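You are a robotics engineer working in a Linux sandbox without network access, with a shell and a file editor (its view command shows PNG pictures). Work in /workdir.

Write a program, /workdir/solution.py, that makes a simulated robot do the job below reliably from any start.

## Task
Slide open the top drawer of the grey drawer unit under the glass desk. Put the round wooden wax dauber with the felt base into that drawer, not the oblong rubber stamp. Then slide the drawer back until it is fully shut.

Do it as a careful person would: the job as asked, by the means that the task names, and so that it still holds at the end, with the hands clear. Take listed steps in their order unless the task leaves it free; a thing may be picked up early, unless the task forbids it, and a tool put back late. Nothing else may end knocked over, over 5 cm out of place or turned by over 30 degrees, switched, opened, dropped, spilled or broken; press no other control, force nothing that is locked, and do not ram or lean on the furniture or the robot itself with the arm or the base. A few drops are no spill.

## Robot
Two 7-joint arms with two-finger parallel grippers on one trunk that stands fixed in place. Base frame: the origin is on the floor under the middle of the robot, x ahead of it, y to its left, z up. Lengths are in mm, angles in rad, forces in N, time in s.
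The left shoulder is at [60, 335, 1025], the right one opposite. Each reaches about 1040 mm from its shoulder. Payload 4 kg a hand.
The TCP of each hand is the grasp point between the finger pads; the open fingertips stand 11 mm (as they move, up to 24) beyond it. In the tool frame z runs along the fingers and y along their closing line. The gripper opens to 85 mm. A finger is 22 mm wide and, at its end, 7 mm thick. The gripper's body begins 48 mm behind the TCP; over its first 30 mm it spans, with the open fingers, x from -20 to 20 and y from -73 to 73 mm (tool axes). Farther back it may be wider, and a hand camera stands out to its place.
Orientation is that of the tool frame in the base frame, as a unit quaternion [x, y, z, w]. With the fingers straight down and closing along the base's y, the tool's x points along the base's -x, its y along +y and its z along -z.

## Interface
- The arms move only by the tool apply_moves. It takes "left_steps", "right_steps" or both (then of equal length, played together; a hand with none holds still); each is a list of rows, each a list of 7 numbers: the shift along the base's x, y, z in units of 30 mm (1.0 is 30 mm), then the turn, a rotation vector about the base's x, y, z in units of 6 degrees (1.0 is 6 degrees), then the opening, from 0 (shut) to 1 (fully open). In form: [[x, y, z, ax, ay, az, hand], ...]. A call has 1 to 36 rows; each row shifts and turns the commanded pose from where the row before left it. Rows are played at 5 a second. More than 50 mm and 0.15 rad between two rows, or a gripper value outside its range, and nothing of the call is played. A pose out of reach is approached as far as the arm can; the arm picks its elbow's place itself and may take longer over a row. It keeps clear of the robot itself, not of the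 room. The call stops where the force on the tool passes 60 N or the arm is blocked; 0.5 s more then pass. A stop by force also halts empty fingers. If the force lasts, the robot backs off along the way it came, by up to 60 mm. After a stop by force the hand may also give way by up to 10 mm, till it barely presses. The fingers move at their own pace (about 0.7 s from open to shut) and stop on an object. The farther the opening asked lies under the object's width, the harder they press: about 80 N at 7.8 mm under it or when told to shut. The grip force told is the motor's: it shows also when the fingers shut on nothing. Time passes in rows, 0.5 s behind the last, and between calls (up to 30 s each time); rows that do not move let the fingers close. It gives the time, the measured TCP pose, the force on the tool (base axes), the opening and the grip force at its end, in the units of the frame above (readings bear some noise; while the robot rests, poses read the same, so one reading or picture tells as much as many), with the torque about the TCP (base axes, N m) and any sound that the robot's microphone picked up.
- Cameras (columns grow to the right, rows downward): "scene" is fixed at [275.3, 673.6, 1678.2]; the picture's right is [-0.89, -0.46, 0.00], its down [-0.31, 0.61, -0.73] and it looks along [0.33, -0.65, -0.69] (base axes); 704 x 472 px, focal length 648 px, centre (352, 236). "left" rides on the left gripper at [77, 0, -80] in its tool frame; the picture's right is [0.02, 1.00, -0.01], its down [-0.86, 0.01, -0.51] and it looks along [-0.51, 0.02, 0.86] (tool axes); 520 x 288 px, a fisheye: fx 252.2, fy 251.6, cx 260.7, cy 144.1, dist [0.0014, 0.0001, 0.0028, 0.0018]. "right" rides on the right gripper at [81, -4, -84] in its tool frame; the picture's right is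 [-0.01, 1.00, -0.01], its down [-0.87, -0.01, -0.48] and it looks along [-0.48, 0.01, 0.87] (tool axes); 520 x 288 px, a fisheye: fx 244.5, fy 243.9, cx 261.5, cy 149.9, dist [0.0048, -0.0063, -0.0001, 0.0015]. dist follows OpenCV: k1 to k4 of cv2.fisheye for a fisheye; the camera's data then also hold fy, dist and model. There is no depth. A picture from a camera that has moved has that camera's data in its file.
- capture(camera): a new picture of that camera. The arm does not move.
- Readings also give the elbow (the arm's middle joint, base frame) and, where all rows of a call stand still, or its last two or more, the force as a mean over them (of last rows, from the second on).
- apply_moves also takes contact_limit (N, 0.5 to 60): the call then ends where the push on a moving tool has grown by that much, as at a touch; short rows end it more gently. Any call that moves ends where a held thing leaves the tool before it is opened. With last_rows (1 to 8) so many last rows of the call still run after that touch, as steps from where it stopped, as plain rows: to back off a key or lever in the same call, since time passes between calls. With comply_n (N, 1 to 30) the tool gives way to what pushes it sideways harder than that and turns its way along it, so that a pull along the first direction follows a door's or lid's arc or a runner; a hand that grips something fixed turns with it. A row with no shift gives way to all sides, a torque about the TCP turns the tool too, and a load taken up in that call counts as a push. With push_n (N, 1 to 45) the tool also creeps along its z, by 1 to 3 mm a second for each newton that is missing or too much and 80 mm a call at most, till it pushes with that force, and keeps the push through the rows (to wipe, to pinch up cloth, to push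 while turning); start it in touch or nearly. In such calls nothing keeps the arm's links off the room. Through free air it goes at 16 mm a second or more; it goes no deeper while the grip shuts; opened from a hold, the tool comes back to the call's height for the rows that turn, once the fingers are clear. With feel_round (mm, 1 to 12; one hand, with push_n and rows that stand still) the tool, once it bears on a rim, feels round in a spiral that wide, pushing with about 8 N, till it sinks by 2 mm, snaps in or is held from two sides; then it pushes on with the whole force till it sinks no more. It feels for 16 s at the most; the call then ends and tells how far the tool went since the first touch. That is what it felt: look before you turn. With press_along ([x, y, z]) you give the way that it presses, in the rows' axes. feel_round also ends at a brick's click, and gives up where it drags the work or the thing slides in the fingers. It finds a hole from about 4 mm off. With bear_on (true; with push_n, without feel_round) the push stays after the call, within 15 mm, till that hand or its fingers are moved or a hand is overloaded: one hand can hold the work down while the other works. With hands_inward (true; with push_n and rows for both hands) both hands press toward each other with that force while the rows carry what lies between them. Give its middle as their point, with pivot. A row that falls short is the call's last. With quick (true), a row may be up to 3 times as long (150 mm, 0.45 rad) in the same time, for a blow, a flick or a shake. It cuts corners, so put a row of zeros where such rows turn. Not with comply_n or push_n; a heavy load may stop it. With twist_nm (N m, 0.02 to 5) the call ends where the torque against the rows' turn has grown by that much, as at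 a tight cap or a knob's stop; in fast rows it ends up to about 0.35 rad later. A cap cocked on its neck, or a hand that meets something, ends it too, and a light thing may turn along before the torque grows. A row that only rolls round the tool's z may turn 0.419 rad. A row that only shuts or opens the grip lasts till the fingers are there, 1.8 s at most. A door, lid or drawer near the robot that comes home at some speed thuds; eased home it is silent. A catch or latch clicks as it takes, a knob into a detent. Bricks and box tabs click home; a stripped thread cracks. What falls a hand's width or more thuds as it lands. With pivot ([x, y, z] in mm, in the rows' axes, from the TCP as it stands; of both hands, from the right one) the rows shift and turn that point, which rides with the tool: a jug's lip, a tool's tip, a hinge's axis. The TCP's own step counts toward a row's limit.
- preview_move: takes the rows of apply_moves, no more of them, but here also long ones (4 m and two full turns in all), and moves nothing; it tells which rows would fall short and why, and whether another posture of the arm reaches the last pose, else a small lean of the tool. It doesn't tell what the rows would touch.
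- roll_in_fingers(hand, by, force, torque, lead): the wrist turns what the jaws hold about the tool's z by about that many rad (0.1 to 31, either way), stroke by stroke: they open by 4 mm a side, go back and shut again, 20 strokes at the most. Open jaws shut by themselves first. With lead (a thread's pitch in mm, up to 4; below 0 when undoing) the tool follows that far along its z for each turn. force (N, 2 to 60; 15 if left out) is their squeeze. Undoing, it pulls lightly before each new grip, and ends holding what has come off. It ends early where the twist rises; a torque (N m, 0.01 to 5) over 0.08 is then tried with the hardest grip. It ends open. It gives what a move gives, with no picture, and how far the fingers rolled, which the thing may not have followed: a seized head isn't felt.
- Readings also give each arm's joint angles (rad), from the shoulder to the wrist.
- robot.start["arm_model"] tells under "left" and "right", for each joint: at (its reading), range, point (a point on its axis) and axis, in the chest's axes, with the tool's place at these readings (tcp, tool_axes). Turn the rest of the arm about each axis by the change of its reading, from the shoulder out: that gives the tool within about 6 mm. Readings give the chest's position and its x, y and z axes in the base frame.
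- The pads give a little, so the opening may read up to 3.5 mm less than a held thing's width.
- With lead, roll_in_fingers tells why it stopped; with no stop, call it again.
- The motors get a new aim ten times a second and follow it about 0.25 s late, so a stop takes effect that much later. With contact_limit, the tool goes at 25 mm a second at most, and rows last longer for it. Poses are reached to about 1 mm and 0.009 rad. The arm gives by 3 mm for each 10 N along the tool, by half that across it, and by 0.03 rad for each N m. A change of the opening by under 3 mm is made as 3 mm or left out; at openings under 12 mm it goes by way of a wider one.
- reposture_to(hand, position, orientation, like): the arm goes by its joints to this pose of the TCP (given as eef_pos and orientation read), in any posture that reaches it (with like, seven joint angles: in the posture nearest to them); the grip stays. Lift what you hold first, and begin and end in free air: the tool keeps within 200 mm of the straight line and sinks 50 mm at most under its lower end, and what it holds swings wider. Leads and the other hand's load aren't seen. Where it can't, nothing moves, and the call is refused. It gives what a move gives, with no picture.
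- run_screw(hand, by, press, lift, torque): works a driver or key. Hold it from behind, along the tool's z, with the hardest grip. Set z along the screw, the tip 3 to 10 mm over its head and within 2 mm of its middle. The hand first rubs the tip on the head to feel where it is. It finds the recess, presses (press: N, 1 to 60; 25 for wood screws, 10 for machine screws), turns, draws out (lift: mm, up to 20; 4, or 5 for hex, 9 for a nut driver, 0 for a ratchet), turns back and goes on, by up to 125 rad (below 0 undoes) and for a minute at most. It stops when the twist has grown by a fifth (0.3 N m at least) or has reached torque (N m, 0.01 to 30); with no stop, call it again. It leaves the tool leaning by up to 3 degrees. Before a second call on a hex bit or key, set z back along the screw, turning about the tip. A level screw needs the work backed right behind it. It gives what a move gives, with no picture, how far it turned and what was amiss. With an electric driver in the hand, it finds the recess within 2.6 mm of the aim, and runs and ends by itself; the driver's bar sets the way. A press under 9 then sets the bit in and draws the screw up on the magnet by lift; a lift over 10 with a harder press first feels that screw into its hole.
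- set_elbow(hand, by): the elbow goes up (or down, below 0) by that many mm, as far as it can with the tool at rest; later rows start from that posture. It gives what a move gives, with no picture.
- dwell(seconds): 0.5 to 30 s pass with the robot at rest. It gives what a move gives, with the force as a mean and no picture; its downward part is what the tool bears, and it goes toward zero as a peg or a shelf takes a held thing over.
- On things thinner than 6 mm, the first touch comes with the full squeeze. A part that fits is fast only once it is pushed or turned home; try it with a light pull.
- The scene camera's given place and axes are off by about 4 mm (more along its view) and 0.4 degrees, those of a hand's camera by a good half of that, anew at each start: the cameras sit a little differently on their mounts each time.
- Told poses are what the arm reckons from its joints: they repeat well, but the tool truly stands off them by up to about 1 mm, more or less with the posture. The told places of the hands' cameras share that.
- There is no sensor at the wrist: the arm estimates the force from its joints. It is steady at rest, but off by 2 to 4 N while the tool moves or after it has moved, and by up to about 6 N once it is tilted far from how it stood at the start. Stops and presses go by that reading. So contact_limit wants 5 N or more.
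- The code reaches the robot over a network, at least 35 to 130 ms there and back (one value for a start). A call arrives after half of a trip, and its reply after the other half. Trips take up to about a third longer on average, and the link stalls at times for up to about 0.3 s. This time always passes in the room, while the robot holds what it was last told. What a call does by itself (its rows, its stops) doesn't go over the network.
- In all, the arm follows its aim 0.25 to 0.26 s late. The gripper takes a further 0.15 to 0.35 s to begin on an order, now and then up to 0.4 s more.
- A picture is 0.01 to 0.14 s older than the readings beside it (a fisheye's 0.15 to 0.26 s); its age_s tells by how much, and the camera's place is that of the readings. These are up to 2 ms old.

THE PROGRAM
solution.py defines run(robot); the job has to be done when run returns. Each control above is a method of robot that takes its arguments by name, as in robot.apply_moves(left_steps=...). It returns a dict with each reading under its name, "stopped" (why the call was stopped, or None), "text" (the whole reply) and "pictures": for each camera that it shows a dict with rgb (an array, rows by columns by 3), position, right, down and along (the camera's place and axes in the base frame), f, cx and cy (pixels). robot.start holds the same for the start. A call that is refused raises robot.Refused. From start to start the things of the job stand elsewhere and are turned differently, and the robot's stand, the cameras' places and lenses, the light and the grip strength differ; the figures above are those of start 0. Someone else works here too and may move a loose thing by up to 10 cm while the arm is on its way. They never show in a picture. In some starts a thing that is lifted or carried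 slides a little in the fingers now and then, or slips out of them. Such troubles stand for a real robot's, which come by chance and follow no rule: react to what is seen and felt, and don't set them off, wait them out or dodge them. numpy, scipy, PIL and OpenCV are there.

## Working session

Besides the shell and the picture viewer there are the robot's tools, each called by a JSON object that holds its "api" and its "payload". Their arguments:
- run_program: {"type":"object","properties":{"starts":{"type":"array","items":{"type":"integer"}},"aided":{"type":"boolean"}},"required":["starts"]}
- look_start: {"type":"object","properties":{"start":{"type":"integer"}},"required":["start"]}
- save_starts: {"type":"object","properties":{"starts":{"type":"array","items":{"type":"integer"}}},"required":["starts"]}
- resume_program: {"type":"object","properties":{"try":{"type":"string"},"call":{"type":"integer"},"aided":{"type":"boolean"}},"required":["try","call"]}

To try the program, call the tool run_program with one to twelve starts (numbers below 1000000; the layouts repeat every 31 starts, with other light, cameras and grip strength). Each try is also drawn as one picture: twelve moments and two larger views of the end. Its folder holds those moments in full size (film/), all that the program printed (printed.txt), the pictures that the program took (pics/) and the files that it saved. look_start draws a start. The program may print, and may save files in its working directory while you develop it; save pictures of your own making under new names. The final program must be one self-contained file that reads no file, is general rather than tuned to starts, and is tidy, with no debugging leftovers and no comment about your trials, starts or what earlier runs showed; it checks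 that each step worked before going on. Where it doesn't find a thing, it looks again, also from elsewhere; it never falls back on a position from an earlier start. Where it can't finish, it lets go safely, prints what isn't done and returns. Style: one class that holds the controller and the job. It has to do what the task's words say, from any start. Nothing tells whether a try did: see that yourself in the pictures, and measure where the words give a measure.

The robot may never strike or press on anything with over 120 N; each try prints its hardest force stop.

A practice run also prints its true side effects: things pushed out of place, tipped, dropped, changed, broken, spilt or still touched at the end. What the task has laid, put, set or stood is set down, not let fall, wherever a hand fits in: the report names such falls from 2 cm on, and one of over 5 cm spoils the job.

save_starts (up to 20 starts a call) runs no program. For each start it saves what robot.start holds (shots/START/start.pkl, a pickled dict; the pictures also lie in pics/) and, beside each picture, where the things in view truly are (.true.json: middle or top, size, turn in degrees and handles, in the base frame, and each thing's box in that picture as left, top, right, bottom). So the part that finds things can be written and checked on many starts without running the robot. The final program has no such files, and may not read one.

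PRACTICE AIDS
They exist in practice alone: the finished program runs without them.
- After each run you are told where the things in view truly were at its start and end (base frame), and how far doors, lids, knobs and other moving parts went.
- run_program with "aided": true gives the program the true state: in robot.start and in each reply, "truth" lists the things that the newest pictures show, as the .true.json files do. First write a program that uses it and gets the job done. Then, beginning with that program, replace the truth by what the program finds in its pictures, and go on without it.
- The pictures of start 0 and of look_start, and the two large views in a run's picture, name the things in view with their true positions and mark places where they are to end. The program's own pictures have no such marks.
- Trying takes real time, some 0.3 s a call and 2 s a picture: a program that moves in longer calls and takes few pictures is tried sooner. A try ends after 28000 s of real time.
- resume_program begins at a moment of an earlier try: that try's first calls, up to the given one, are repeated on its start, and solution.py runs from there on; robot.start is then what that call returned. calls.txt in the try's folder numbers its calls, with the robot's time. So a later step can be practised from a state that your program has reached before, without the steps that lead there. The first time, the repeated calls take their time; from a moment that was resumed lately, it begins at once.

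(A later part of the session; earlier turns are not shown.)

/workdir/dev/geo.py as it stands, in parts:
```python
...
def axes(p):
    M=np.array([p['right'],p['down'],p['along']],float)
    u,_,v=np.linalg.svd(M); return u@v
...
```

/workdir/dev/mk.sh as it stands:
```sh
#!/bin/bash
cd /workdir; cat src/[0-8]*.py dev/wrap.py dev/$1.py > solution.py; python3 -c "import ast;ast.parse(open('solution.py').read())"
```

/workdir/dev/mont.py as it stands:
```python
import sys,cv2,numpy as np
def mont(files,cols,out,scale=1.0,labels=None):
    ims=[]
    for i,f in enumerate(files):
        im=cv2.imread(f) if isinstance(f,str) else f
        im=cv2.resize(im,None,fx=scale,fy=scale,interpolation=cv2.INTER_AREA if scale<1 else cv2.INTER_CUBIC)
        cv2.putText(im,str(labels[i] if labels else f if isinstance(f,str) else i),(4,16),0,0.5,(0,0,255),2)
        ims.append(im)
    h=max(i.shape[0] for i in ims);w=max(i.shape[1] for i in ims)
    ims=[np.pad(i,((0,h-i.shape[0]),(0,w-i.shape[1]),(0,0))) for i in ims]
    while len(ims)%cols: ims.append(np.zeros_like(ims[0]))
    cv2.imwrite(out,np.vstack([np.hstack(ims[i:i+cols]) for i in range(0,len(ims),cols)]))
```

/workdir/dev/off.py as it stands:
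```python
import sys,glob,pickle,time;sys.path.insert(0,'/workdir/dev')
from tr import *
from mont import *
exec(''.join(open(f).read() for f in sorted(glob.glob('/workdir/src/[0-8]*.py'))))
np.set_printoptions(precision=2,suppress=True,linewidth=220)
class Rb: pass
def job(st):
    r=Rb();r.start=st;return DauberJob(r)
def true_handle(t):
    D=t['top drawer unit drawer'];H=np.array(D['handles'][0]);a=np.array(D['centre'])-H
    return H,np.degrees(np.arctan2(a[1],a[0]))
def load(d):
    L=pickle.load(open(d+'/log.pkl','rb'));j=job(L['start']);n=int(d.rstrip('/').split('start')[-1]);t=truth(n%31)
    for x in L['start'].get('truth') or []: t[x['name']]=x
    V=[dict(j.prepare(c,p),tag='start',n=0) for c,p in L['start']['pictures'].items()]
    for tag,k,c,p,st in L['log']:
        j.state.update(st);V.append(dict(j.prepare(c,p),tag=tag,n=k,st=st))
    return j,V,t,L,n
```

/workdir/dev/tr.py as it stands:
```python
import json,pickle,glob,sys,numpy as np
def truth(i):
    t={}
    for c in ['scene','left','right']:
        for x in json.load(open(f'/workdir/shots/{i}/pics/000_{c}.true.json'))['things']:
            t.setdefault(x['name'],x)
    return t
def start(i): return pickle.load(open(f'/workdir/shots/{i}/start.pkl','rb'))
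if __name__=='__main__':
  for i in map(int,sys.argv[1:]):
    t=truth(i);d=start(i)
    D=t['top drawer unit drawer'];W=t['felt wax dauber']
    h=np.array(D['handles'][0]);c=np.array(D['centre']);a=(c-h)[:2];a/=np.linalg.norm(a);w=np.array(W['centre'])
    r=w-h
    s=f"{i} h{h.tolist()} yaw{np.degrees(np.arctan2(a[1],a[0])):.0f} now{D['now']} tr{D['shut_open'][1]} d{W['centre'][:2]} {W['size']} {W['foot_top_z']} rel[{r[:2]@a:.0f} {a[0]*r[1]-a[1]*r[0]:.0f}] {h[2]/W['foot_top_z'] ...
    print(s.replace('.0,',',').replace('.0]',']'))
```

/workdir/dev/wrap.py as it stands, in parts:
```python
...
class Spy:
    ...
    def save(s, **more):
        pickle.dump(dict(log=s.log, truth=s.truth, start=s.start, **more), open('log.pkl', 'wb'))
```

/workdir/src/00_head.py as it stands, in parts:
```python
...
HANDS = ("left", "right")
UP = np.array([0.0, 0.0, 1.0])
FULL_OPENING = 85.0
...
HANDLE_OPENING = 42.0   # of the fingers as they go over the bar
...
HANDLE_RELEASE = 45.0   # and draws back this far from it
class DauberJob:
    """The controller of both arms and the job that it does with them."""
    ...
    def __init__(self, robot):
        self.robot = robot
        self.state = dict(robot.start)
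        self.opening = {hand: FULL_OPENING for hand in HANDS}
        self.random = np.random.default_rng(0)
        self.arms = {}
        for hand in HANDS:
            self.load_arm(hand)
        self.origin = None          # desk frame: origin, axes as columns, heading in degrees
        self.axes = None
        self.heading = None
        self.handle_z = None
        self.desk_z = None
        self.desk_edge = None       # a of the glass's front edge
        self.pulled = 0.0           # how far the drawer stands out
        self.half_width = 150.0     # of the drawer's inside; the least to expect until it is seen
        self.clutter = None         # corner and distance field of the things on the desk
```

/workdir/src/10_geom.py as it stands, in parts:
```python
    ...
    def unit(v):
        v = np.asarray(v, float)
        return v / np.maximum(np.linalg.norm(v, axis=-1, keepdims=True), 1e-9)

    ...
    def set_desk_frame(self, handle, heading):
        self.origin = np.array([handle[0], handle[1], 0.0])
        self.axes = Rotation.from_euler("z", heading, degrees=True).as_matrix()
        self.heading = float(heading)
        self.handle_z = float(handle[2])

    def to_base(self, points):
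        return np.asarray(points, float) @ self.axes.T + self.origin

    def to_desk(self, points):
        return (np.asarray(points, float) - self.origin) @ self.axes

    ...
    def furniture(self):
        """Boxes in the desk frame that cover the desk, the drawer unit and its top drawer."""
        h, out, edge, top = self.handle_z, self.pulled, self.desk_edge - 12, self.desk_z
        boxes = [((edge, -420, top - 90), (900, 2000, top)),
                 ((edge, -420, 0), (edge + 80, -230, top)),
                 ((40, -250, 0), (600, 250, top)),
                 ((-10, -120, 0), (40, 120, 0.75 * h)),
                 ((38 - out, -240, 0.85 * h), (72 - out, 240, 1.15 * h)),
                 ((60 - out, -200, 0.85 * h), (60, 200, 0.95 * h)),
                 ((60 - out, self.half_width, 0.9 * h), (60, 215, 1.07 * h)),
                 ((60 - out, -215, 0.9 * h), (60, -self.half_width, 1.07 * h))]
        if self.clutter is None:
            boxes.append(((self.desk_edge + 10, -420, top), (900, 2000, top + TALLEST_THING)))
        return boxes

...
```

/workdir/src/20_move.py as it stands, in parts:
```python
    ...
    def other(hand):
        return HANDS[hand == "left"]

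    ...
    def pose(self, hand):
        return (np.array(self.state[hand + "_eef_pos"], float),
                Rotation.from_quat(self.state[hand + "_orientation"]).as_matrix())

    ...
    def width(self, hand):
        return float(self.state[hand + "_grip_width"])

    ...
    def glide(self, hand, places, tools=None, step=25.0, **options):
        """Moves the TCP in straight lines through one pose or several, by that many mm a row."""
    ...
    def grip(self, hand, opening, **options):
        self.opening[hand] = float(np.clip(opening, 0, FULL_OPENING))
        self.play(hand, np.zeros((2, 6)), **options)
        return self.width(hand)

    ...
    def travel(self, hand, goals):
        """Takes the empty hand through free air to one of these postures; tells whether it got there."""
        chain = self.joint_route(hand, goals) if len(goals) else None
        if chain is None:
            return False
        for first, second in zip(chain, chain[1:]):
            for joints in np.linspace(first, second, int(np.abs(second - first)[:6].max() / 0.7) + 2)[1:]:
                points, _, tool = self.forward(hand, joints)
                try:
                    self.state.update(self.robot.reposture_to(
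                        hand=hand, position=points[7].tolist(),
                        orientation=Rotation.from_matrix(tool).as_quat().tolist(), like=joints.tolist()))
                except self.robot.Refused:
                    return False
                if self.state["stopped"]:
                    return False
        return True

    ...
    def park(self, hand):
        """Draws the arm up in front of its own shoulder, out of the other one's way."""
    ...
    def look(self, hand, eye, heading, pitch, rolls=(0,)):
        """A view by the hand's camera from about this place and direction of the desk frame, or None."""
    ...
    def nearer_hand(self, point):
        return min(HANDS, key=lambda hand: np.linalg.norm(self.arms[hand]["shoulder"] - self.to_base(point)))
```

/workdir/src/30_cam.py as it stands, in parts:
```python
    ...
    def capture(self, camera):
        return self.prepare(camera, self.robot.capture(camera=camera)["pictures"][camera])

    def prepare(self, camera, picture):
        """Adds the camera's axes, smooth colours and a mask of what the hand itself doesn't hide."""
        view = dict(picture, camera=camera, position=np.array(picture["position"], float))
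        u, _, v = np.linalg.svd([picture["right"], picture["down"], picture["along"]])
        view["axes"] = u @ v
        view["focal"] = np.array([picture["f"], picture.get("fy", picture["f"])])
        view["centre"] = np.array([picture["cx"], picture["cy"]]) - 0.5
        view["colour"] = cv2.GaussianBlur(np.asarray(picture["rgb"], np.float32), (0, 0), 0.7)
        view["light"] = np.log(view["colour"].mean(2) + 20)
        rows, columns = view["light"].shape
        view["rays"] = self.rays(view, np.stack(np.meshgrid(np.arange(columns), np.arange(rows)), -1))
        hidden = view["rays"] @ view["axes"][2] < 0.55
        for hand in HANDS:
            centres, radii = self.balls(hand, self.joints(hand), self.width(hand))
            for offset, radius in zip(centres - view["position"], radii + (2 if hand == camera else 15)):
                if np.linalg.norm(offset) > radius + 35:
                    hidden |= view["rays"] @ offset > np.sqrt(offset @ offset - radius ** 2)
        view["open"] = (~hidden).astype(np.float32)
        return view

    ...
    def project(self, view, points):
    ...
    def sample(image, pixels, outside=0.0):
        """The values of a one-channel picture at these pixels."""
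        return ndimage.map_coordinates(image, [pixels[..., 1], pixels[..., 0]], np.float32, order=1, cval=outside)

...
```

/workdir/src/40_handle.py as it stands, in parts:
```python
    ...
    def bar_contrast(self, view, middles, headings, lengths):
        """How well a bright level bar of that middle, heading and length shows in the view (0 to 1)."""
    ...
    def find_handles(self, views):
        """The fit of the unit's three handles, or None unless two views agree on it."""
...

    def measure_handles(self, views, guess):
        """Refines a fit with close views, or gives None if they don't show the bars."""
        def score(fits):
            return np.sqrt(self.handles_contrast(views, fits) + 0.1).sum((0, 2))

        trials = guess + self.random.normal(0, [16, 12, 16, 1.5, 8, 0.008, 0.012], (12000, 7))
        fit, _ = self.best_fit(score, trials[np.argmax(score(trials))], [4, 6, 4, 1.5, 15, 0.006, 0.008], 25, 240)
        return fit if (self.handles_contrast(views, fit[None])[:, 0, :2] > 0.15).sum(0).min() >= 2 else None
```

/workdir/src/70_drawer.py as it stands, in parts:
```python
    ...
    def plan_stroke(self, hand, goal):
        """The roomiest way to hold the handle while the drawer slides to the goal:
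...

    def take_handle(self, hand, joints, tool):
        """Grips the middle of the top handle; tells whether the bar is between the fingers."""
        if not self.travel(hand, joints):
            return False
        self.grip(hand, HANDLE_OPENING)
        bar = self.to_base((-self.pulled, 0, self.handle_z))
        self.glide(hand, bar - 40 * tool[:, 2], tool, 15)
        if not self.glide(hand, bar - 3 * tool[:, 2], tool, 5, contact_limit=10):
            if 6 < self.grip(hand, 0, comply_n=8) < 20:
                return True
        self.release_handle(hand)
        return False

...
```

```bash
cd /workdir/dev; cat > t.py <<'E'
from off import *
ims=[]
for d in sorted(glob.glob('../runs/006*')):
    j,V,t,L,n=load(d);H,y=true_handle(t);j.set_desk_frame(H,y)
    for v in V:
        if v['tag'] in('handle','inside'):
            im=cv2.resize(v['rgb'][...,::-1].copy(),None,fx=1.25,fy=1.25)
            im[cv2.Canny(cv2.resize((v['open']*255).astype(np.uint8),None,fx=1.25,fy=1.25),50,100)>0]=(255,0,0)
            for k in (1,.712,.31):
                for p in j.project(v,j.to_base([(0,b,H[2]*k) for b in (-80,0,80)])): cv2.circle(im,tuple(((p+.5)*1.25).astype(int)),1,(0,0,255),-1)
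            ims.append(im)
mont(ims,3,'o.png')
E
python3 t.py; grep repos ../runs/006_start1/printed.txt | cut -c1-70 | head -16
```

```text
   # 1 repos left 7.3 dq 0.042 [526.1, 218.4, 1024.9] F [0.5, -0.7, -2
   # 2 repos left 9.5 dq 0.071 [497.5, 300.9, 1101.9] F [1.0, -1.1, -1
   # 3 repos left 11.7 dq 0.099 [444.4, 364.5, 1177.1] F [1.5, -1.6, -
   # 4 repos left 14.2 dq 0.030 [380.2, 420.3, 1230.2] F [1.8, -0.3, -
   # 5 repos right 15.9 dq 0.004 [462.5, -399.8, 1158.5] F [0.3, 0.7, 
   # 6 repos right 17.6 dq 0.027 [380.3, -420.5, 1230.4] F [0.2, -0.4,
   # 8 repos left 21.8 dq 0.069 [586.1, 247.0, 1214.9] F [0.3, -0.5, 0
   # 9 repos left 25.6 dq 0.047 [711.8, 7.7, 1106.1] F [0.3, 1.4, -1.0
   # 11 repos right 29.4 dq 0.009 [418.8, -480.9, 1153.1] F [-1.7, 0.3
   # 12 repos right 32.9 dq 0.002 [516.5, -532.0, 1031.2] F [-0.4, -0.
   # 13 repos right 36.5 dq 0.014 [581.1, -477.8, 782.5] F [-0.3, -0.8
   # 14 repos right 40.0 dq 0.019 [566.5, -239.8, 643.5] F [-0.1, -0.5
   # 16 repos right 42.1 dq 0.066 [599.7, -253.0, 510.8] F [-0.3, -0.8
   # 17 repos right 44.0 dq 0.074 [617.5, -210.6, 490.1] F [-0.5, 0.1,
   # 19 repos right 50.1 dq 0.026 [686.7, -217.3, 533.4] F [0.0, -0.6,
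   # 30 repos right 69.8 dq 0.028 [495.4, -230.6, 721.0] F [-0.5, 0.3,
```

View /workdir/dev/o.png

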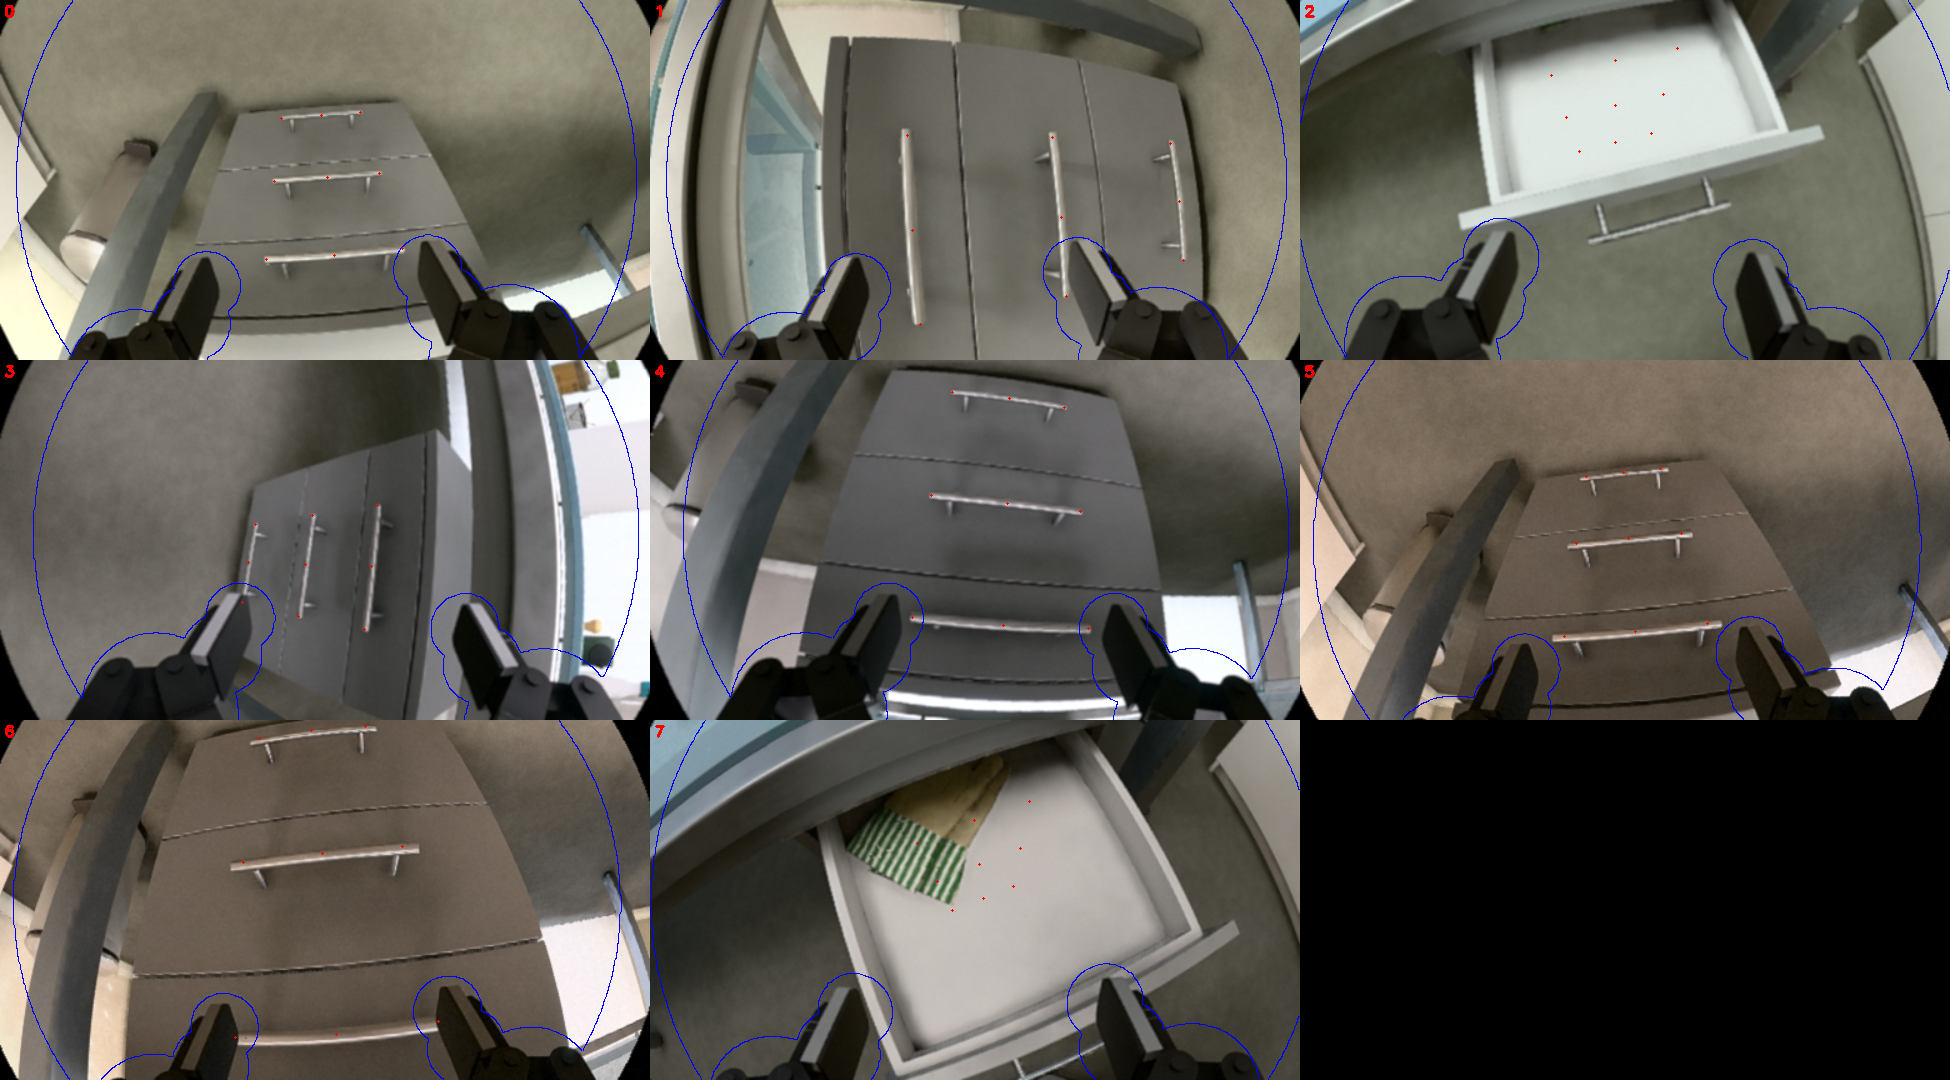

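```bash
cd /workdir; python3 - <<'E'
p='src/40_handle.py';s=open(p).read()
s=s[:s.index("    def measure_handles(")]+'''    def bar_sights(self, view, height, search):
        """Rays through the middle of a bar that lies within so many mm of a = 0 at this height."""
        across = self.unit(np.cross(self.to_base((0, 0, height)) - view["position"], self.axes[:, 1]))
        offsets = np.arange(-search - 10, search + 10, 0.5)
        sights = []
        for b in (-55, -18, 18, 55):
            line = self.to_base([(0, b + shift, height) for shift in range(-18, 19, 3)])
            pixels = self.project(view, line[:, None] + offsets[:, None] * across)
            seen = self.sample(view["open"], pixels).min(0)
            slope = np.gradient(np.median(self.sample(view["light"], pixels), 0)) * ndimage.minimum_filter1d(seen, 5)
            slope = ndimage.gaussian_filter1d(slope, 1.5)
            edges = np.max([np.maximum(np.roll(slope, half), 0) * np.maximum(-np.roll(slope, -half), 0)
                            for half in range(10, 16)], 0)[20:-20]
            if edges.max() > 2e-4:
                sights.append(self.unit(line.mean(0) + offsets[20 + np.argmax(edges)] * across - view["position"]))
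        return sights

    def measure_handles(self, views, heights):
        """Sets the desk frame exactly by close views of the bars; tells whether they agree on it."""
        for search in (28, 10, 6):
            sights = [(self.to_desk(view["position"]), ray @ self.axes, bar) for view in views
                      for bar, height in enumerate(heights) for ray in self.bar_sights(view, height, search)]
            if len(sights) < 8:
                return False
            eyes, rays, bars = map(np.array, zip(*sights))

            def misses(fit):
                normals = self.unit(np.cross(rays, [-np.tan(np.radians(fit[1])), 1, 0]))
                return ((np.outer(fit[2 + bars], UP) + [fit[0], 0, 0] - eyes) * normals).sum(1)

            guess = np.r_[0, 0, heights]
            fit = optimize.least_squares(lambda f: np.r_[misses(f), 0.01 * (f - guess)], guess, loss="soft_l1").x
            heights = fit[2:]
            self.set_desk_frame(self.to_base((fit[0], 0, heights[0])), self.heading + fit[1])
        b = np.arange(-170, 171)
        shine, seen = np.zeros(len(b)), np.full(len(b), 1e-3)
        for view, height in itertools.product(views, heights):
            across = self.unit(np.cross(self.to_base((0, 0, height)) - view["position"], self.axes[:, 1]))
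            line = self.to_base(np.column_stack([0 * b, b, 0 * b + height]))
            pixels = self.project(view, line[:, None] + np.outer([-11, -3, 0, 3, 11], across))
            weight = self.sample(view["open"], pixels).min(1)
            shine += weight * (self.sample(view["light"], pixels) @ [-3, 2, 2, 2, -3])
            seen += weight
        shine /= seen
        total = np.cumsum(shine - 0.35 * np.median(shine[np.abs(b) < 40]))
        first, last = b[np.argmin(total[b <= 0])], np.argmax(total[b >= 0])
        self.set_desk_frame(self.to_base((0, (first + last) / 2, heights[0])), self.heading)
        slopes = np.degrees(np.arctan2(rays[:, 2], rays[:, 0]))[(bars == 0) & (np.abs(misses(fit)) < 3)]
        return 110 < last - first < 260 and len(slopes) >= 4 and np.ptp(slopes) > 12

'''
open(p,'w').write(s)
p='src/30_cam.py';s=open(p).read()
s=s.replace("(2 if hand == camera else 15)","(3 if hand == camera else 15)")
open(p,'w').write(s)
p='src/20_move.py';s=open(p).read()
s=s.replace("max() / 0.7) + 2","max() / 1.0) + 2")
open(p,'w').write(s)
E
cd dev; cat > t_h2.py <<'E'
from off import *
for d in sys.argv[1:]:
    j,V,t,L,n=load(d);H,y=true_handle(t);out=[]
    for k in range(3):
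        j.set_desk_frame(H+j.random.normal(0,10,3),y+j.random.normal(0,2))
        ok=j.measure_handles([v for v in V if v['tag']=='handle'],j.handle_z*np.array([1,.712,.31]))
        out.append(f"{int(ok)} {(-j.to_desk(H)+[0,0,j.handle_z]).round(1)} {j.heading-y:.2f}")
    print(n,*out)
E
python3 t_h2.py ../runs/006*; cat > t.py <<'E'
from off import *
ims=[]
for d in sorted(glob.glob('../runs/006*')):
    j,V,t,L,n=load(d);H,y=true_handle(t);j.set_desk_frame(H,y);z=t['felt wax dauber']['foot_top_z'][0]
    for v in [V[0]]+[v for v in V if v['tag']=='handle']+[v for v in V if v['tag']=='low'][:1]:
        B,Z=np.meshgrid(np.arange(100,-50,-1.),np.arange(50,-350,-1.))
        uv=j.project(v,j.to_base(np.stack([B*0-50,B,Z+z],-1))).astype(np.float32)
        im=cv2.remap(v['rgb'][...,::-1].copy(),uv[...,0],uv[...,1],cv2.INTER_LINEAR);im[::50,::3]=(0,255,0);ims.append(im)
mont(ims,12,'o.png')
E
python3 t.py
```

```text
1 1 [-0.6 -2.2  0.7] -0.08 1 [-0.9 -1.8  0.7] -0.01 1 [-1.  -1.9  0.8] -0.16
10 1 [ 7.7  0.8 -2.1] -0.26 1 [ 7.4  0.2 -2.1] -0.15 1 [ 7.4  0.8 -1.8] -0.45
20 1 [1.5 0.8 1.1] -0.24 1 [1.2 0.8 1.5] -0.14 1 [0.5 1.2 2. ] -0.08
```

View /workdir/dev/o.png

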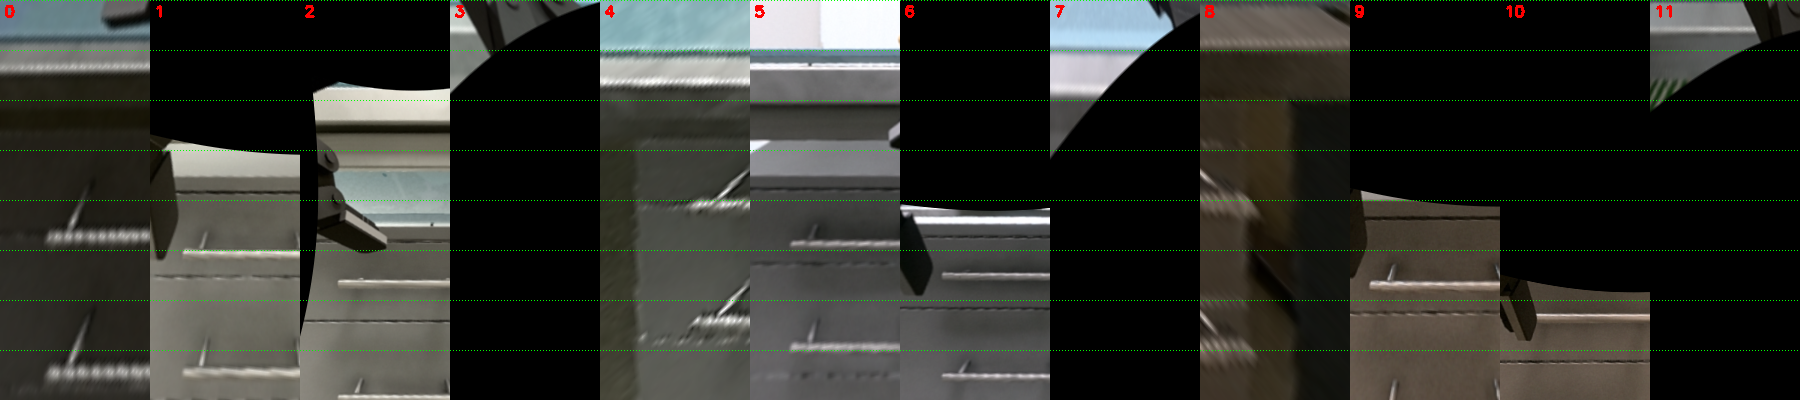

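```bash
cd /workdir; python3 - <<'E'
p='src/40_handle.py';s=open(p).read()
s=s[:s.index("    def bar_sights(")]+'''    def bar_sights(self, view, a, height, search):
        """Rays, in the desk's axes, through the middle of a bar within so many mm of this place."""
        across = self.unit(np.cross(self.to_base((a, 0, height)) - view["position"], self.axes[:, 1]))
        offsets = np.arange(-search - 10, search + 10, 0.5)
        sights = []
        for b in (-55, -18, 18, 55):
            line = self.to_base([(a, b + shift, height) for shift in range(-18, 19, 3)])
            pixels = self.project(view, line[:, None] + offsets[:, None] * across)
            seen = ndimage.minimum_filter1d(self.sample(view["open"], pixels).min(0), 5)
            slope = ndimage.gaussian_filter1d(np.gradient(np.median(self.sample(view["light"], pixels), 0)) * seen, 1.5)
            edges = np.max([np.maximum(np.roll(slope, half), 0) * np.maximum(-np.roll(slope, -half), 0)
                            for half in range(10, 16)], 0)[20:-20]
            if edges.max() > 2e-4:
                middle = line.mean(0) + offsets[20 + np.argmax(edges)] * across
                sights.append(self.unit(middle - view["position"]) @ self.axes)
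        return sights

    def bar_ends(self, views, bars):
        """Where along b the bars, given by their a and z, begin and end."""
        b = np.arange(-170, 171)
        shine, seen = np.zeros(len(b)), np.full(len(b), 1e-3)
        for view, (a, height) in itertools.product(views, bars):
            line = self.to_base(np.column_stack([0 * b + a, b, 0 * b + height]))
            across = self.unit(np.cross(line[0] - view["position"], self.axes[:, 1]))
            pixels = self.project(view, line[:, None] + np.outer([-11, -3, 0, 3, 11], across))
            weight = self.sample(view["open"], pixels).min(1)
            shine += weight * (self.sample(view["light"], pixels) @ [-3, 2, 2, 2, -3])
            seen += weight
        shine /= seen
        total = np.cumsum(shine - 0.35 * np.median(shine[np.abs(b) < 40]))
        return b[np.argmin(total[b <= 0])], np.argmax(total[b >= 0])

    def measure_handles(self, views):
        """Sets the desk frame exactly by close views of the bars; tells whether they agree on it."""
        out, heights = self.pulled, self.handle_z * self.bar_levels
        for search in (28, 10, 6):
            sights = [(self.to_desk(view["position"]), ray, bar) for view in views for bar in range(3)
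                      for ray in self.bar_sights(view, -out * (bar == 0), heights[bar], search)]
            if len(sights) < 8:
                return False
            eyes, rays, bars = map(np.array, zip(*sights))

            def misses(fit):
                normals = self.unit(np.cross(rays, [-np.tan(np.radians(fit[2])), 1, 0]))
                points = np.column_stack([np.where(bars == 0, fit[0], fit[1]), 0 * bars, fit[3 + bars]])
                return ((points - eyes) * normals).sum(1)

            guess = np.r_[-out, 0, 0, heights]
            fit = optimize.least_squares(lambda f: np.r_[misses(f), 0.01 * (f - guess), 0.1 * (f[1] - f[0])],
                                         guess, loss="soft_l1").x
            out, heights = (fit[1] - fit[0]) * (fit[1] - fit[0] > 12), fit[3:]
            self.set_desk_frame(self.to_base((fit[0] + out, 0, heights[0])), self.heading + fit[2])
        first, last = self.bar_ends(views, list(zip((-out, 0, 0), heights)))
        self.set_desk_frame(self.to_base((0, (first + last) / 2, heights[0])), self.heading)
        self.pulled, self.bar_length, self.bar_levels = out, float(last - first), heights / heights[0]
        slopes = np.degrees(np.arctan2(rays[:, 2], rays[:, 0]))[(bars == 0) & (np.abs(misses(fit)) < 3)]
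        return 110 < self.bar_length < 260 and len(slopes) >= 4 and np.ptp(slopes) > 12

    def seen_pulled(self, view):
        """How far out the top drawer stands by a view from above its handle, or None if that isn't in it."""
        outs = np.arange(-20.0, 480.0)
        middles = self.to_base(np.column_stack([-outs, 0 * outs, 0 * outs + self.handle_z]))
        contrast = self.bar_contrast(view, middles, self.heading, 0 * outs + self.bar_length)
        for out in [self.pulled] + [outs[np.argmax(contrast)]] * int(contrast.max() > 0.3):
            sights = np.array(self.bar_sights(view, -out, self.handle_z, 14))
            if len(sights) >= 2:
                eye = self.to_desk(view["position"])
                return -float(np.median(eye[0] + sights[:, 0] / sights[:, 2] * (self.handle_z - eye[2])))
        return None

'''
open(p,'w').write(s)
p='src/00_head.py';s=open(p).read()
s=s.replace("        self.desk_z = None\n","        self.bar_length = None\n        self.bar_levels = None      # heights of the three handles as parts of the top one's\n        self.desk_z = None\n")
open(p,'w').write(s)
p='src/10_geom.py';s=open(p).read()
s=s.replace("boxes = [((edge, -420, top - 90), (900, 2000, top)),","boxes = [((edge, -420, top - 75), (900, 2000, top)),\n                 ((edge + 25, -420, top - 110), (900, 2000, top)),")
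open(p,'w').write(s)
p='src/70_drawer.py';s=open(p).read()
s=s[:s.index("    def take_handle(")]+'''    def take_handle(self, hand, tool):
        """Grips the middle of the top handle; tells whether the bar is between the fingers."""
        self.grip(hand, HANDLE_OPENING)
        bar, fingers = self.to_base((-self.pulled, 0, self.handle_z)), tool[:, 2]
        self.glide(hand, bar - 40 * fingers, tool, 15)
        if self.glide(hand, bar - 4 * fingers, tool, 4, contact_limit=10):
            self.glide(hand, self.pose(hand)[0] - 7 * fingers, tool, 4)
        if 6 < self.grip(hand, 0, comply_n=8) < 20:
            return True
        self.release_handle(hand)
        return False

    def release_handle(self, hand):
        self.grip(hand, HANDLE_OPENING)
        place, tool = self.pose(hand)
        self.glide(hand, place - HANDLE_RELEASE * tool[:, 2], step=12)
        self.grip(hand, FULL_OPENING)

    def draw(self, hand, goal, step, **options):
        """Moves the held handle along the runners and keeps count of how far out the drawer is."""
        before = self.pose(hand)[0]
        stopped = self.glide(hand, before + (self.pulled - goal) * self.axes[:, 0], step=step, **options)
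        self.pulled -= (self.pose(hand)[0] - before) @ self.axes[:, 0]
        return stopped

    def ease_home(self, hand):
        """Pushes the held drawer against its stop; tells whether that was felt where it is shut."""
        for push in (14, 30, 48):
            if not self.draw(hand, min(self.pulled, 0) - 20, 1.5, contact_limit=push) or self.width(hand) < 6:
                return False
            if self.pulled < 1:
                return True
        return self.pulled < 4

    def stroke(self, goal):
        """Takes the handle and slides the drawer as far toward the goal as one hold allows;
        tells whether it got there."""
        first = self.nearer_hand((-200, 0, self.handle_z))
        for hand, least, part in itertools.product((first, self.other(first)), (14, 5), (1, 0.7, 0.5, 0.3)):
            stop = self.pulled + part * (goal - self.pulled)
            room, joints, tool = self.plan_stroke(hand, stop)
            if room > least and self.travel(hand, joints):
                break
        else:
            for hand in HANDS:
                self.park(hand)
            return False
        seen = self.seen_pulled(self.capture(hand))
        print('SEEN', seen, self.pulled, 'stop', stop, 'room', room, tool[:, 2] @ self.axes)  # DEV
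        if seen is not None and abs(seen - self.pulled) > 8:
            self.pulled, moved = seen, abs(seen - self.pulled)
            if moved > 25:
                return False
        if not self.take_handle(hand, tool):
            return False
        if goal > self.pulled:
            self.draw(hand, min(self.pulled + 16, stop), 4, comply_n=10)
        if self.width(hand) > 6 and max(self.pulled, stop) > 18:
            self.draw(hand, max(stop, 18), 12, comply_n=10)
        done = part == 1 and self.width(hand) > 6 and (self.ease_home(hand) if goal == 0 else self.pulled > goal - 15)
        self.release_handle(hand)
        return done

'''
open(p,'w').write(s)
E
cat > dev/e3.py <<'E'

def run(robot):
    r = Spy(robot); j = DauberJob(r)
    try:
        D = r.truth['top drawer unit drawer']; H = np.array(D['handles'][0]); a = np.array(D['centre']) - H
        W = r.truth['felt wax dauber']
        V=[j.prepare(c,p) for c,p in robot.start['pictures'].items()]
        fit=j.find_handles(V)
        j.set_desk_frame(fit[:3], fit[3]); j.desk_z = W['foot_top_z'][0]; j.desk_edge = -45; j.bar_levels=np.r_[1,fit[5:]]
        r.tag='first'; print('look',bool(j.look('left',(-60,330,fit[2]/.66+480),0,80)))
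        r.tag='handle'; h=j.nearer_hand((-200,0,500))
        V=[j.look(h,(-250,0,fit[2]+230),0,46,(-90,90,180)),j.look(h,(-215,0,fit[2]),0,8,(-90,90,180))]
        ok=j.measure_handles([v for v in V if v])
        print('HANDLE',ok,[bool(v) for v in V],-j.to_desk(H)+[0,0,j.handle_z],round(j.heading-np.degrees(np.arctan2(a[1], a[0])),2),j.pulled,j.bar_length)
        for k in range(4):
            if j.stroke(320): break
        if h=='right': print('park',j.park(h))
        r.tag='open'; j.capture('scene'); print('NOW',r.truth['top drawer unit drawer']['now'],j.pulled)
        w = j.to_desk(W['centre'])
        r.tag = 'high'
        for b in (480,260,40): print('look',bool(j.look('left', (20, b, j.desk_z + 460),0, 80)))
        r.tag='inside'
        print('look',bool(j.look('left', (-210, 60, j.desk_z + 130),-20, 82)))
        for k,x in r.truth.items():
            if 'inside' in k: print('INSIDE',j.to_desk(x['top']),x['top'][2]/H[2],x['size'])
        r.tag = 'low'
        for b in (-200, 0, 200): print('look',bool(j.look('left', (-160, w[1] + b, j.desk_z + 240), -b / 12,45)))
        if h=='right': print('park',j.park('left'))
        r.tag='shut'
        for k in range(4):
            if j.stroke(0): break
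        print('END',k,j.pulled,j.seen_pulled(j.capture(h)),r.truth['top drawer unit drawer']['now'])
    finally: r.save(); print(' '*3000)
E
dev/mk.sh e3
```

```text
(no output)
```

{"api": "run_program", "payload": {"starts": [1,10,4,12,22,26], "aided": true}}

```text
start 1: the program ran to its end; ended at 179 s after 81 calls; force stops 0; side effects: none; picture: runs/007_start1/film.png
truly, at the start (base frame, mm): top drawer unit drawer middle [982.0, -274.0, 482.0], slid to 0.0 (shut 0.0, open 438.0); felt wax dauber middle [987.0, 105.0, 759.0], turned -97.0 degrees
truly, at the end (base frame, mm): top drawer unit drawer middle [982.0, -274.0, 482.0], slid to 0.0 (shut 0.0, open 438.0); felt wax dauber middle [987.0, 105.0, 759.0], turned -97.0 degrees; middle drawer unit drawer middle [978.0, -274.0, 335.0], slid to 0.0 (shut 0.0, open 438.0); service record pad middle [984.0, -355.0, 738.0], turned -43.0 degrees; gun cloth middle [1107.0, -120.0, 568.0], its own corners [[1036.0, -71.0, 532.0], [1029.0, -177.0, 576.0], [1172.0, -190.0, 576.0], [1178.0, -85.0, 529.0]], 77% lying open; bath concentrate bottle middle [966.0, -36.0, 802.0], turned 25.0 degrees; lens brush middle [1083.0, -269.0, 741.0], turned 86.0 degrees; work gloves middle [1130.0, -313.0, 482.0]
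truly, parts that move: top drawer unit drawer slides from 0 (shut) to 438 (open) mm: 0 at the start, 0 to 321.9 on the way, 0 at the end; middle drawer unit drawer slides from 0 (shut) to 438 (open) mm: 0 at the start, 0 to 0 on the way, 0 at the end; bottom drawer unit drawer slides from 0 (shut) to 438 (open) mm: 0 at the start, 0 to 0 on the way, 0 at the end; kit case lid turns from 0 (shut) to 200 (open) degrees: 189.6 at the start, 189.6 to 189.6 on the way, 189.6 at the end

start 10: the program ran to its end; ended at 253 s after 89 calls; force stops 0; side effects: none; picture: runs/007_start10/film.png
truly, at the start (base frame, mm): top drawer unit drawer middle [684.0, 743.0, 424.0], slid to 0.0 (shut 0.0, open 394.0); felt wax dauber middle [300.0, 754.0, 690.0], turned 149.0 degrees; kitchen roll middle [506.0, 715.0, 770.0], turned -61.0 degrees; bore oil refill bottle cap middle [390.0, 908.0, 786.0], turned 154.0 degrees
truly, at the end (base frame, mm): top drawer unit drawer middle [684.0, 743.0, 424.0], slid to 0.0 (shut 0.0, open 394.0); felt wax dauber middle [300.0, 754.0, 690.0], turned 149.0 degrees; middle drawer unit drawer middle [681.0, 740.0, 294.0], slid to 0.0 (shut 0.0, open 394.0); kitchen roll middle [506.0, 715.0, 770.0], turned -61.0 degrees; service record pad middle [775.0, 746.0, 672.0], turned -45.0 degrees; gun cloth middle [612.0, 919.0, 498.0], its own corners [[531.0, 884.0, 464.0], [621.0, 822.0, 506.0], [707.0, 939.0, 505.0], [621.0, 998.0, 459.0]], 77% lying open; lens brush middle [727.0, 830.0, 674.0], turned 143.0 degrees; bottom drawer unit drawer middle [679.0, 737.0, 107.0], slid to 0.0 (shut 0.0, open 394.0)
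truly, parts that move: top drawer unit drawer slides from 0 (shut) to 394 (open) mm: 0 at the start, 0 to 308.7 on the way, 0 at the end; middle drawer unit drawer slides from 0 (shut) to 394 (open) mm: 0 at the start, 0 to 0 on the way, 0 at the end; bottom drawer unit drawer slides from 0 (shut) to 394 (open) mm: 0 at the start, 0 to 0 on the way, 0 at the end; kit case lid turns from 0 (shut) to 200 (open) degrees: 189.6 at the start, 189.6 to 189.6 on the way, 189.6 at the end

start 4: the program ran to its end; ended at 138 s after 61 calls; force stops 0; side effects: none; picture: runs/007_start4/film.png
truly, at the start (base frame, mm): top drawer unit drawer middle [1027.0, -77.0, 527.0], slid to 0.0 (shut 0.0, open 446.0); felt wax dauber middle [933.0, 348.0, 862.0], turned -1.0 degrees; bore oil refill bottle cap middle [815.0, 310.0, 983.0], turned -41.0 degrees
truly, at the end (base frame, mm): top drawer unit drawer middle [1027.0, -77.0, 527.0], slid to -0.0 (shut 0.0, open 446.0); felt wax dauber middle [933.0, 348.0, 862.0], turned -1.0 degrees; middle drawer unit drawer middle [1023.0, -77.0, 366.0], slid to 0.0 (shut 0.0, open 446.0); service record pad middle [1058.0, -183.0, 840.0], turned -131.0 degrees; gun cloth middle [1126.0, 113.0, 619.0], its own corners [[1038.0, 155.0, 578.0], [1047.0, 34.0, 628.0], [1211.0, 44.0, 628.0], [1201.0, 166.0, 577.0]], 78% lying open; lab beaker middle [930.0, 158.0, 888.0], turned 15.0 degrees; work gloves middle [1198.0, -85.0, 527.0]
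truly, parts that move: top drawer unit drawer slides from 0 (shut) to 446 (open) mm: 0 at the start, 0 to 321.7 on the way, -0 at the end; middle drawer unit drawer slides from 0 (shut) to 446 (open) mm: 0 at the start, 0 to 0 on the way, 0 at the end

start 12: the program ran to its end; ended at 151 s after 64 calls; force stops 1, the hardest at 60 N; side effects: none; picture: runs/007_start12/film.png
truly, at the start (base frame, mm): top drawer unit drawer middle [1027.0, -280.0, 499.0], slid to 0.0 (shut 0.0, open 511.0); felt wax dauber middle [865.0, -231.0, 824.0], turned 71.0 degrees; lab beaker middle [823.0, -69.0, 847.0], turned 19.0 degrees
truly, at the end (base frame, mm): top drawer unit drawer middle [1027.0, -280.0, 499.0], slid to 0.1 (shut 0.0, open 511.0); felt wax dauber middle [865.0, -231.0, 824.0], turned 71.0 degrees; lab beaker middle [823.0, -69.0, 847.0], turned 19.0 degrees; middle drawer unit drawer middle [1023.0, -280.0, 342.0], slid to 0.0 (shut 0.0, open 511.0); bore oil refill bottle middle [958.0, -341.0, 870.0], turned 44.0 degrees; work gloves middle [1147.0, -285.0, 500.0]
truly, parts that move: top drawer unit drawer slides from 0 (shut) to 511 (open) mm: 0 at the start, 0 to 393.8 on the way, 0.1 at the end; middle drawer unit drawer slides from 0 (shut) to 511 (open) mm: 0 at the start, 0 to 0 on the way, 0 at the end

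start 22: the program ran to its end; ended at 208 s after 97 calls; force stops 0; side effects: none; picture: runs/007_start22/film.png
truly, at the start (base frame, mm): top drawer unit drawer middle [1034.0, -82.0, 433.0], slid to -0.0 (shut 0.0, open 459.0); felt wax dauber middle [944.0, 222.0, 685.0], turned 10.0 degrees; bore oil refill bottle cap middle [817.0, 191.0, 779.0], turned -95.0 degrees; bore oil refill bottle middle [817.0, 191.0, 723.0], turned -95.0 degrees
truly, at the end (base frame, mm): top drawer unit drawer middle [1034.0, -82.0, 433.0], slid to 0.0 (shut 0.0, open 459.0); felt wax dauber middle [944.0, 222.0, 685.0], turned 10.0 degrees; middle drawer unit drawer middle [1030.0, -83.0, 301.0], slid to 0.0 (shut 0.0, open 459.0); bore oil refill bottle middle [817.0, 191.0, 723.0], turned -95.0 degrees; service record pad middle [1098.0, -157.0, 665.0], turned -95.0 degrees; lens brush middle [1137.0, -67.0, 668.0], turned 94.0 degrees; bore oil refill bottle cap middle [817.0, 191.0, 779.0], turned -95.0 degrees; work gloves middle [1174.0, -67.0, 434.0]; gun cloth middle [1134.0, 100.0, 510.0], its own corners [[1052.0, 141.0, 479.0], [1067.0, 26.0, 516.0], [1214.0, 40.0, 516.0], [1197.0, 153.0, 471.0]], 80% lying open
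truly, parts that move: top drawer unit drawer slides from 0 (shut) to 459 (open) mm: -0 at the start, -0 to 320.8 on the way, 0 at the end; middle drawer unit drawer slides from 0 (shut) to 459 (open) mm: 0 at the start, 0 to 0 on the way, 0 at the end; bottom drawer unit drawer slides from 0 (shut) to 459 (open) mm: 0 at the start, 0 to 0 on the way, 0 at the end

start 26: the program ran to its end; ended at 144 s after 50 calls; force stops 0; side effects: none; picture: runs/007_start26/film.png
truly, at the start (base frame, mm): top drawer unit drawer middle [704.0, 777.0, 408.0], slid to 0.0 (shut 0.0, open 434.0); felt wax dauber middle [283.0, 1003.0, 680.0], turned 62.0 degrees; kitchen roll middle [391.0, 853.0, 761.0], turned -69.0 degrees
truly, at the end (base frame, mm): top drawer unit drawer middle [704.0, 777.0, 408.0], slid to -0.0 (shut 0.0, open 434.0); felt wax dauber middle [283.0, 1003.0, 680.0], turned 62.0 degrees; middle drawer unit drawer middle [702.0, 774.0, 279.0], slid to 0.0 (shut 0.0, open 434.0); service record pad middle [832.0, 703.0, 662.0], turned 12.0 degrees; gun cloth middle [631.0, 969.0, 481.0], its own corners [[552.0, 933.0, 443.0], [636.0, 870.0, 489.0], [728.0, 986.0, 489.0], [638.0, 1052.0, 443.0]], 77% lying open; lens brush middle [757.0, 864.0, 665.0], turned 143.0 degrees; bottom drawer unit drawer middle [700.0, 771.0, 94.0], slid to 0.0 (shut 0.0, open 434.0)
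truly, parts that move: top drawer unit drawer slides from 0 (shut) to 434 (open) mm: 0 at the start, 0 to 312.3 on the way, -0 at the end; middle drawer unit drawer slides from 0 (shut) to 434 (open) mm: 0 at the start, 0 to 0 on the way, 0 at the end; bottom drawer unit drawer slides from 0 (shut) to 434 (open) mm: 0 at the start, 0 to 0 on the way, 0 at the end
```

```bash
cd /workdir; for d in runs/007*; do echo $d; grep -v -E '^ +$|#.*(apply|repos) |k True$' $d/printed.txt | cut -c1-200; done; grep apply runs/007_start1/printed.txt | tail -8 | cut -c1-420
```

```text
runs/007_start1
HANDLE True [True, True] [-2.82 -0.86 -1.25] 1.24 -0.0 164.0
SEEN -6.575937793532603 -0.0 stop 224.0 room 29.551737912373184 [ 0.75 -0.5  -0.43]
SEEN 220.2000554039609 224.6389038039538 stop 320.0 room 14.334667014549154 [ 0.56 -0.5  -0.66]
NOW 321.1 320.46265574810127
INSIDE [-28.42   2.03 470.  ] 0.9494949494949495 [316.0, 448.0]
SEEN 316.6546552128271 320.46265574810127 stop 96.13879672443039 room 11.790223965916056 [ 0.54 -0.34 -0.77]
SEEN 89.12367894756792 95.14480867791147 stop 0.0 room 29.571999897093377 [ 0.81 -0.34 -0.47]
END 1 -1.9735708503830836 -4.10208941162395 0.0
runs/007_start10
HANDLE True [True, True] [ 4.22 -0.38 -1.02] -0.02 0.0 166.0
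SEEN 11.658417214416609 0.0 stop 320.0 room 14.409634138430576 [ 0.81  0.17 -0.56]
NOW 308.6 320.69692976008736
look False
INSIDE [-51.85   0.89 413.  ] 0.9494252873563218 [314.0, 403.0]
look False
SEEN 318.34647944455656 320.69692976008736 stop 224.48785083206116 room 25.394317850760615 [ 0.72  0.34 -0.6 ]
SEEN 236.44193551632486 225.461434708664 stop 0.0 room 24.183549460981524 [ 0.85  0.17 -0.49]
SEEN 0.9248807175166291 20.842284683137592 stop 0.0 room 24.183550965532227 [ 0.85  0.17 -0.49]
END 3 0.8465342484052217 1.7767458444428996 0.0
runs/007_start12
HANDLE True [True, True] [-7.33  0.   -2.04] 0.32 -0.0 192.0
SEEN -6.00793615052536 -0.0 stop 320.0 room 14.334924897669694 [ 0.56 -0.5  -0.66]
NOW 393.7 332.0429504988659
look False
INSIDE [-48.11   0.73 486.  ] 0.94921875 [377.0, 523.0]
SEEN 371.9313741643938 332.0429504988659 stop 0.0 room 11.818371266377532 [ 0.54 -0.34 -0.77]
SEEN 386.6172311798815 371.9313741643938 stop 0.0 room 7.343897934205877 [ 0.47 -0.34 -0.81]
END 1 -6.02222700029732 -6.9120735054252265 0.1
runs/007_start22
HANDLE True [True, True] [-0.69  0.45  0.81] -0.34 -0.0 175.0
SEEN -3.3705119348992127 -0.0 stop 224.0 room 16.547920204133263 [ 0.91 -0.   -0.42]
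SEEN 229.9366124525389 225.85523185848135 stop 320.0 room 17.541490762556833 [ 0.63  0.17 -0.75]
NOW 320.8 321.3226333149855
INSIDE [-16.34  -0.57 422.  ] 0.9504504504504504 [335.0, 471.0]
SEEN 319.81823899326014 321.3226333149855 stop 96.39678999449566 room 13.238542642636347 [ 0.57 -0.   -0.82]
SEEN 121.42663459269892 98.0794692836291 stop 0.0 room 16.54816690857158 [ 0.91 -0.   -0.42]
SEEN -2.1266511230682994 25.854176825661412 stop 0.0 room 16.54797216272599 [ 0.91 -0.   -0.42]
SEEN -3.2389027196314117 -2.1266511230682994 stop 0.0 room 15.513263577756085 [ 0.91 -0.   -0.42]
END 3 -2.2265162924389776 -2.226516292439122 0.0
runs/007_start26
HANDLE True [True, True] [-1.34  0.55  2.86] 0.25 -0.0 168.0
SEEN 8.272555835637 -0.0 stop 320.0 room 21.367412868089218 [ 0.89  0.17 -0.42]
NOW 312.2 320.33295658617897
look False
look False
look False
look False
INSIDE [-23.66  -1.05 397.  ] 0.9474940334128878 [332.0, 445.0]
look False
look False
look False
SEEN 317.847987560991 320.33295658617897 stop 0.0 room 21.073056078450065 [ 0.85  0.34 -0.4 ]
SEEN 4.201616009391763 -1.2527405383142618 stop 0.0 room 26.407383565822293 [ 0.85  0.17 -0.49]
END 1 -1.2527405383142618 6.250896967749014 -0.0
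runs/007_start4
HANDLE True [True, True] [ 0.7   0.32 -1.95] 0.23 -0.0 187.0
SEEN -2.0003849740265593 -0.0 stop 320.0 room 17.951906607053623 [ 0.64  0.   -0.77]
NOW 321.7 321.92179302383283
INSIDE [-26.72  -0.01 514.  ] 0.9500924214417745 [353.0, 457.0]
SEEN 321.92179302383295 321.92179302383283 stop 0.0 room 17.609232299332383 [ 0.63 -0.17 -0.75]
END 0 -0.02022595687795814 -3.075869516142731 -0.0
   # 73 apply right 163.5 n3 [622.6, -223.7, 512.0] F [-1.3, 0.5, 1.1] w 42.2 el [386. -69. 970.]  
   # 74 apply right 166.2 n10 [652.5, -239.1, 496.8] F [0.5, -0.1, -0.2] w 42.2 el [397. -87. 956.]  
   # 75 apply right 167.9 n2 [652.7, -238.3, 496.8] F [1.3, -0.1, 2.6] w 10.7 el [397. -87. 957.]  
   # 76 apply right 169.8 n7 [729.8, -247.5, 496.8] F [-0.2, -2.9, 4.3] w 10.7 el [ 415. -118.  949.]  
   # 77 apply right 174.3 n26 [749.2, -249.5, 497.0] F [-1.5, -1.7, 3.1] w 10.7 el [ 419. -126.  945.] stopped in row 20 (right hand): the force on the tool changed by as much as was asked; the commanded pose now lies on the row's line, as far along as the tool got ['heard: click', "stopped in row 20 (right hand): the force on the tool changed by as much as was asked; the commanded pose now lies on the row's line, as
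   # 78 apply right 176.1 n2 [749.1, -249.5, 497.0] F [-0.5, -0.6, 0.1] w 42.5 el [ 419. -126.  946.]  
   # 79 apply right 177.5 n4 [714.7, -227.5, 518.2] F [-0.8, -0.4, 0.4] w 42.5 el [407. -97. 971.]  
   # 80 apply right 179.1 n2 [714.7, -227.8, 518.0] F [-1.0, -0.7, 0.2] w 84.7 el [407. -98. 971.]  
```

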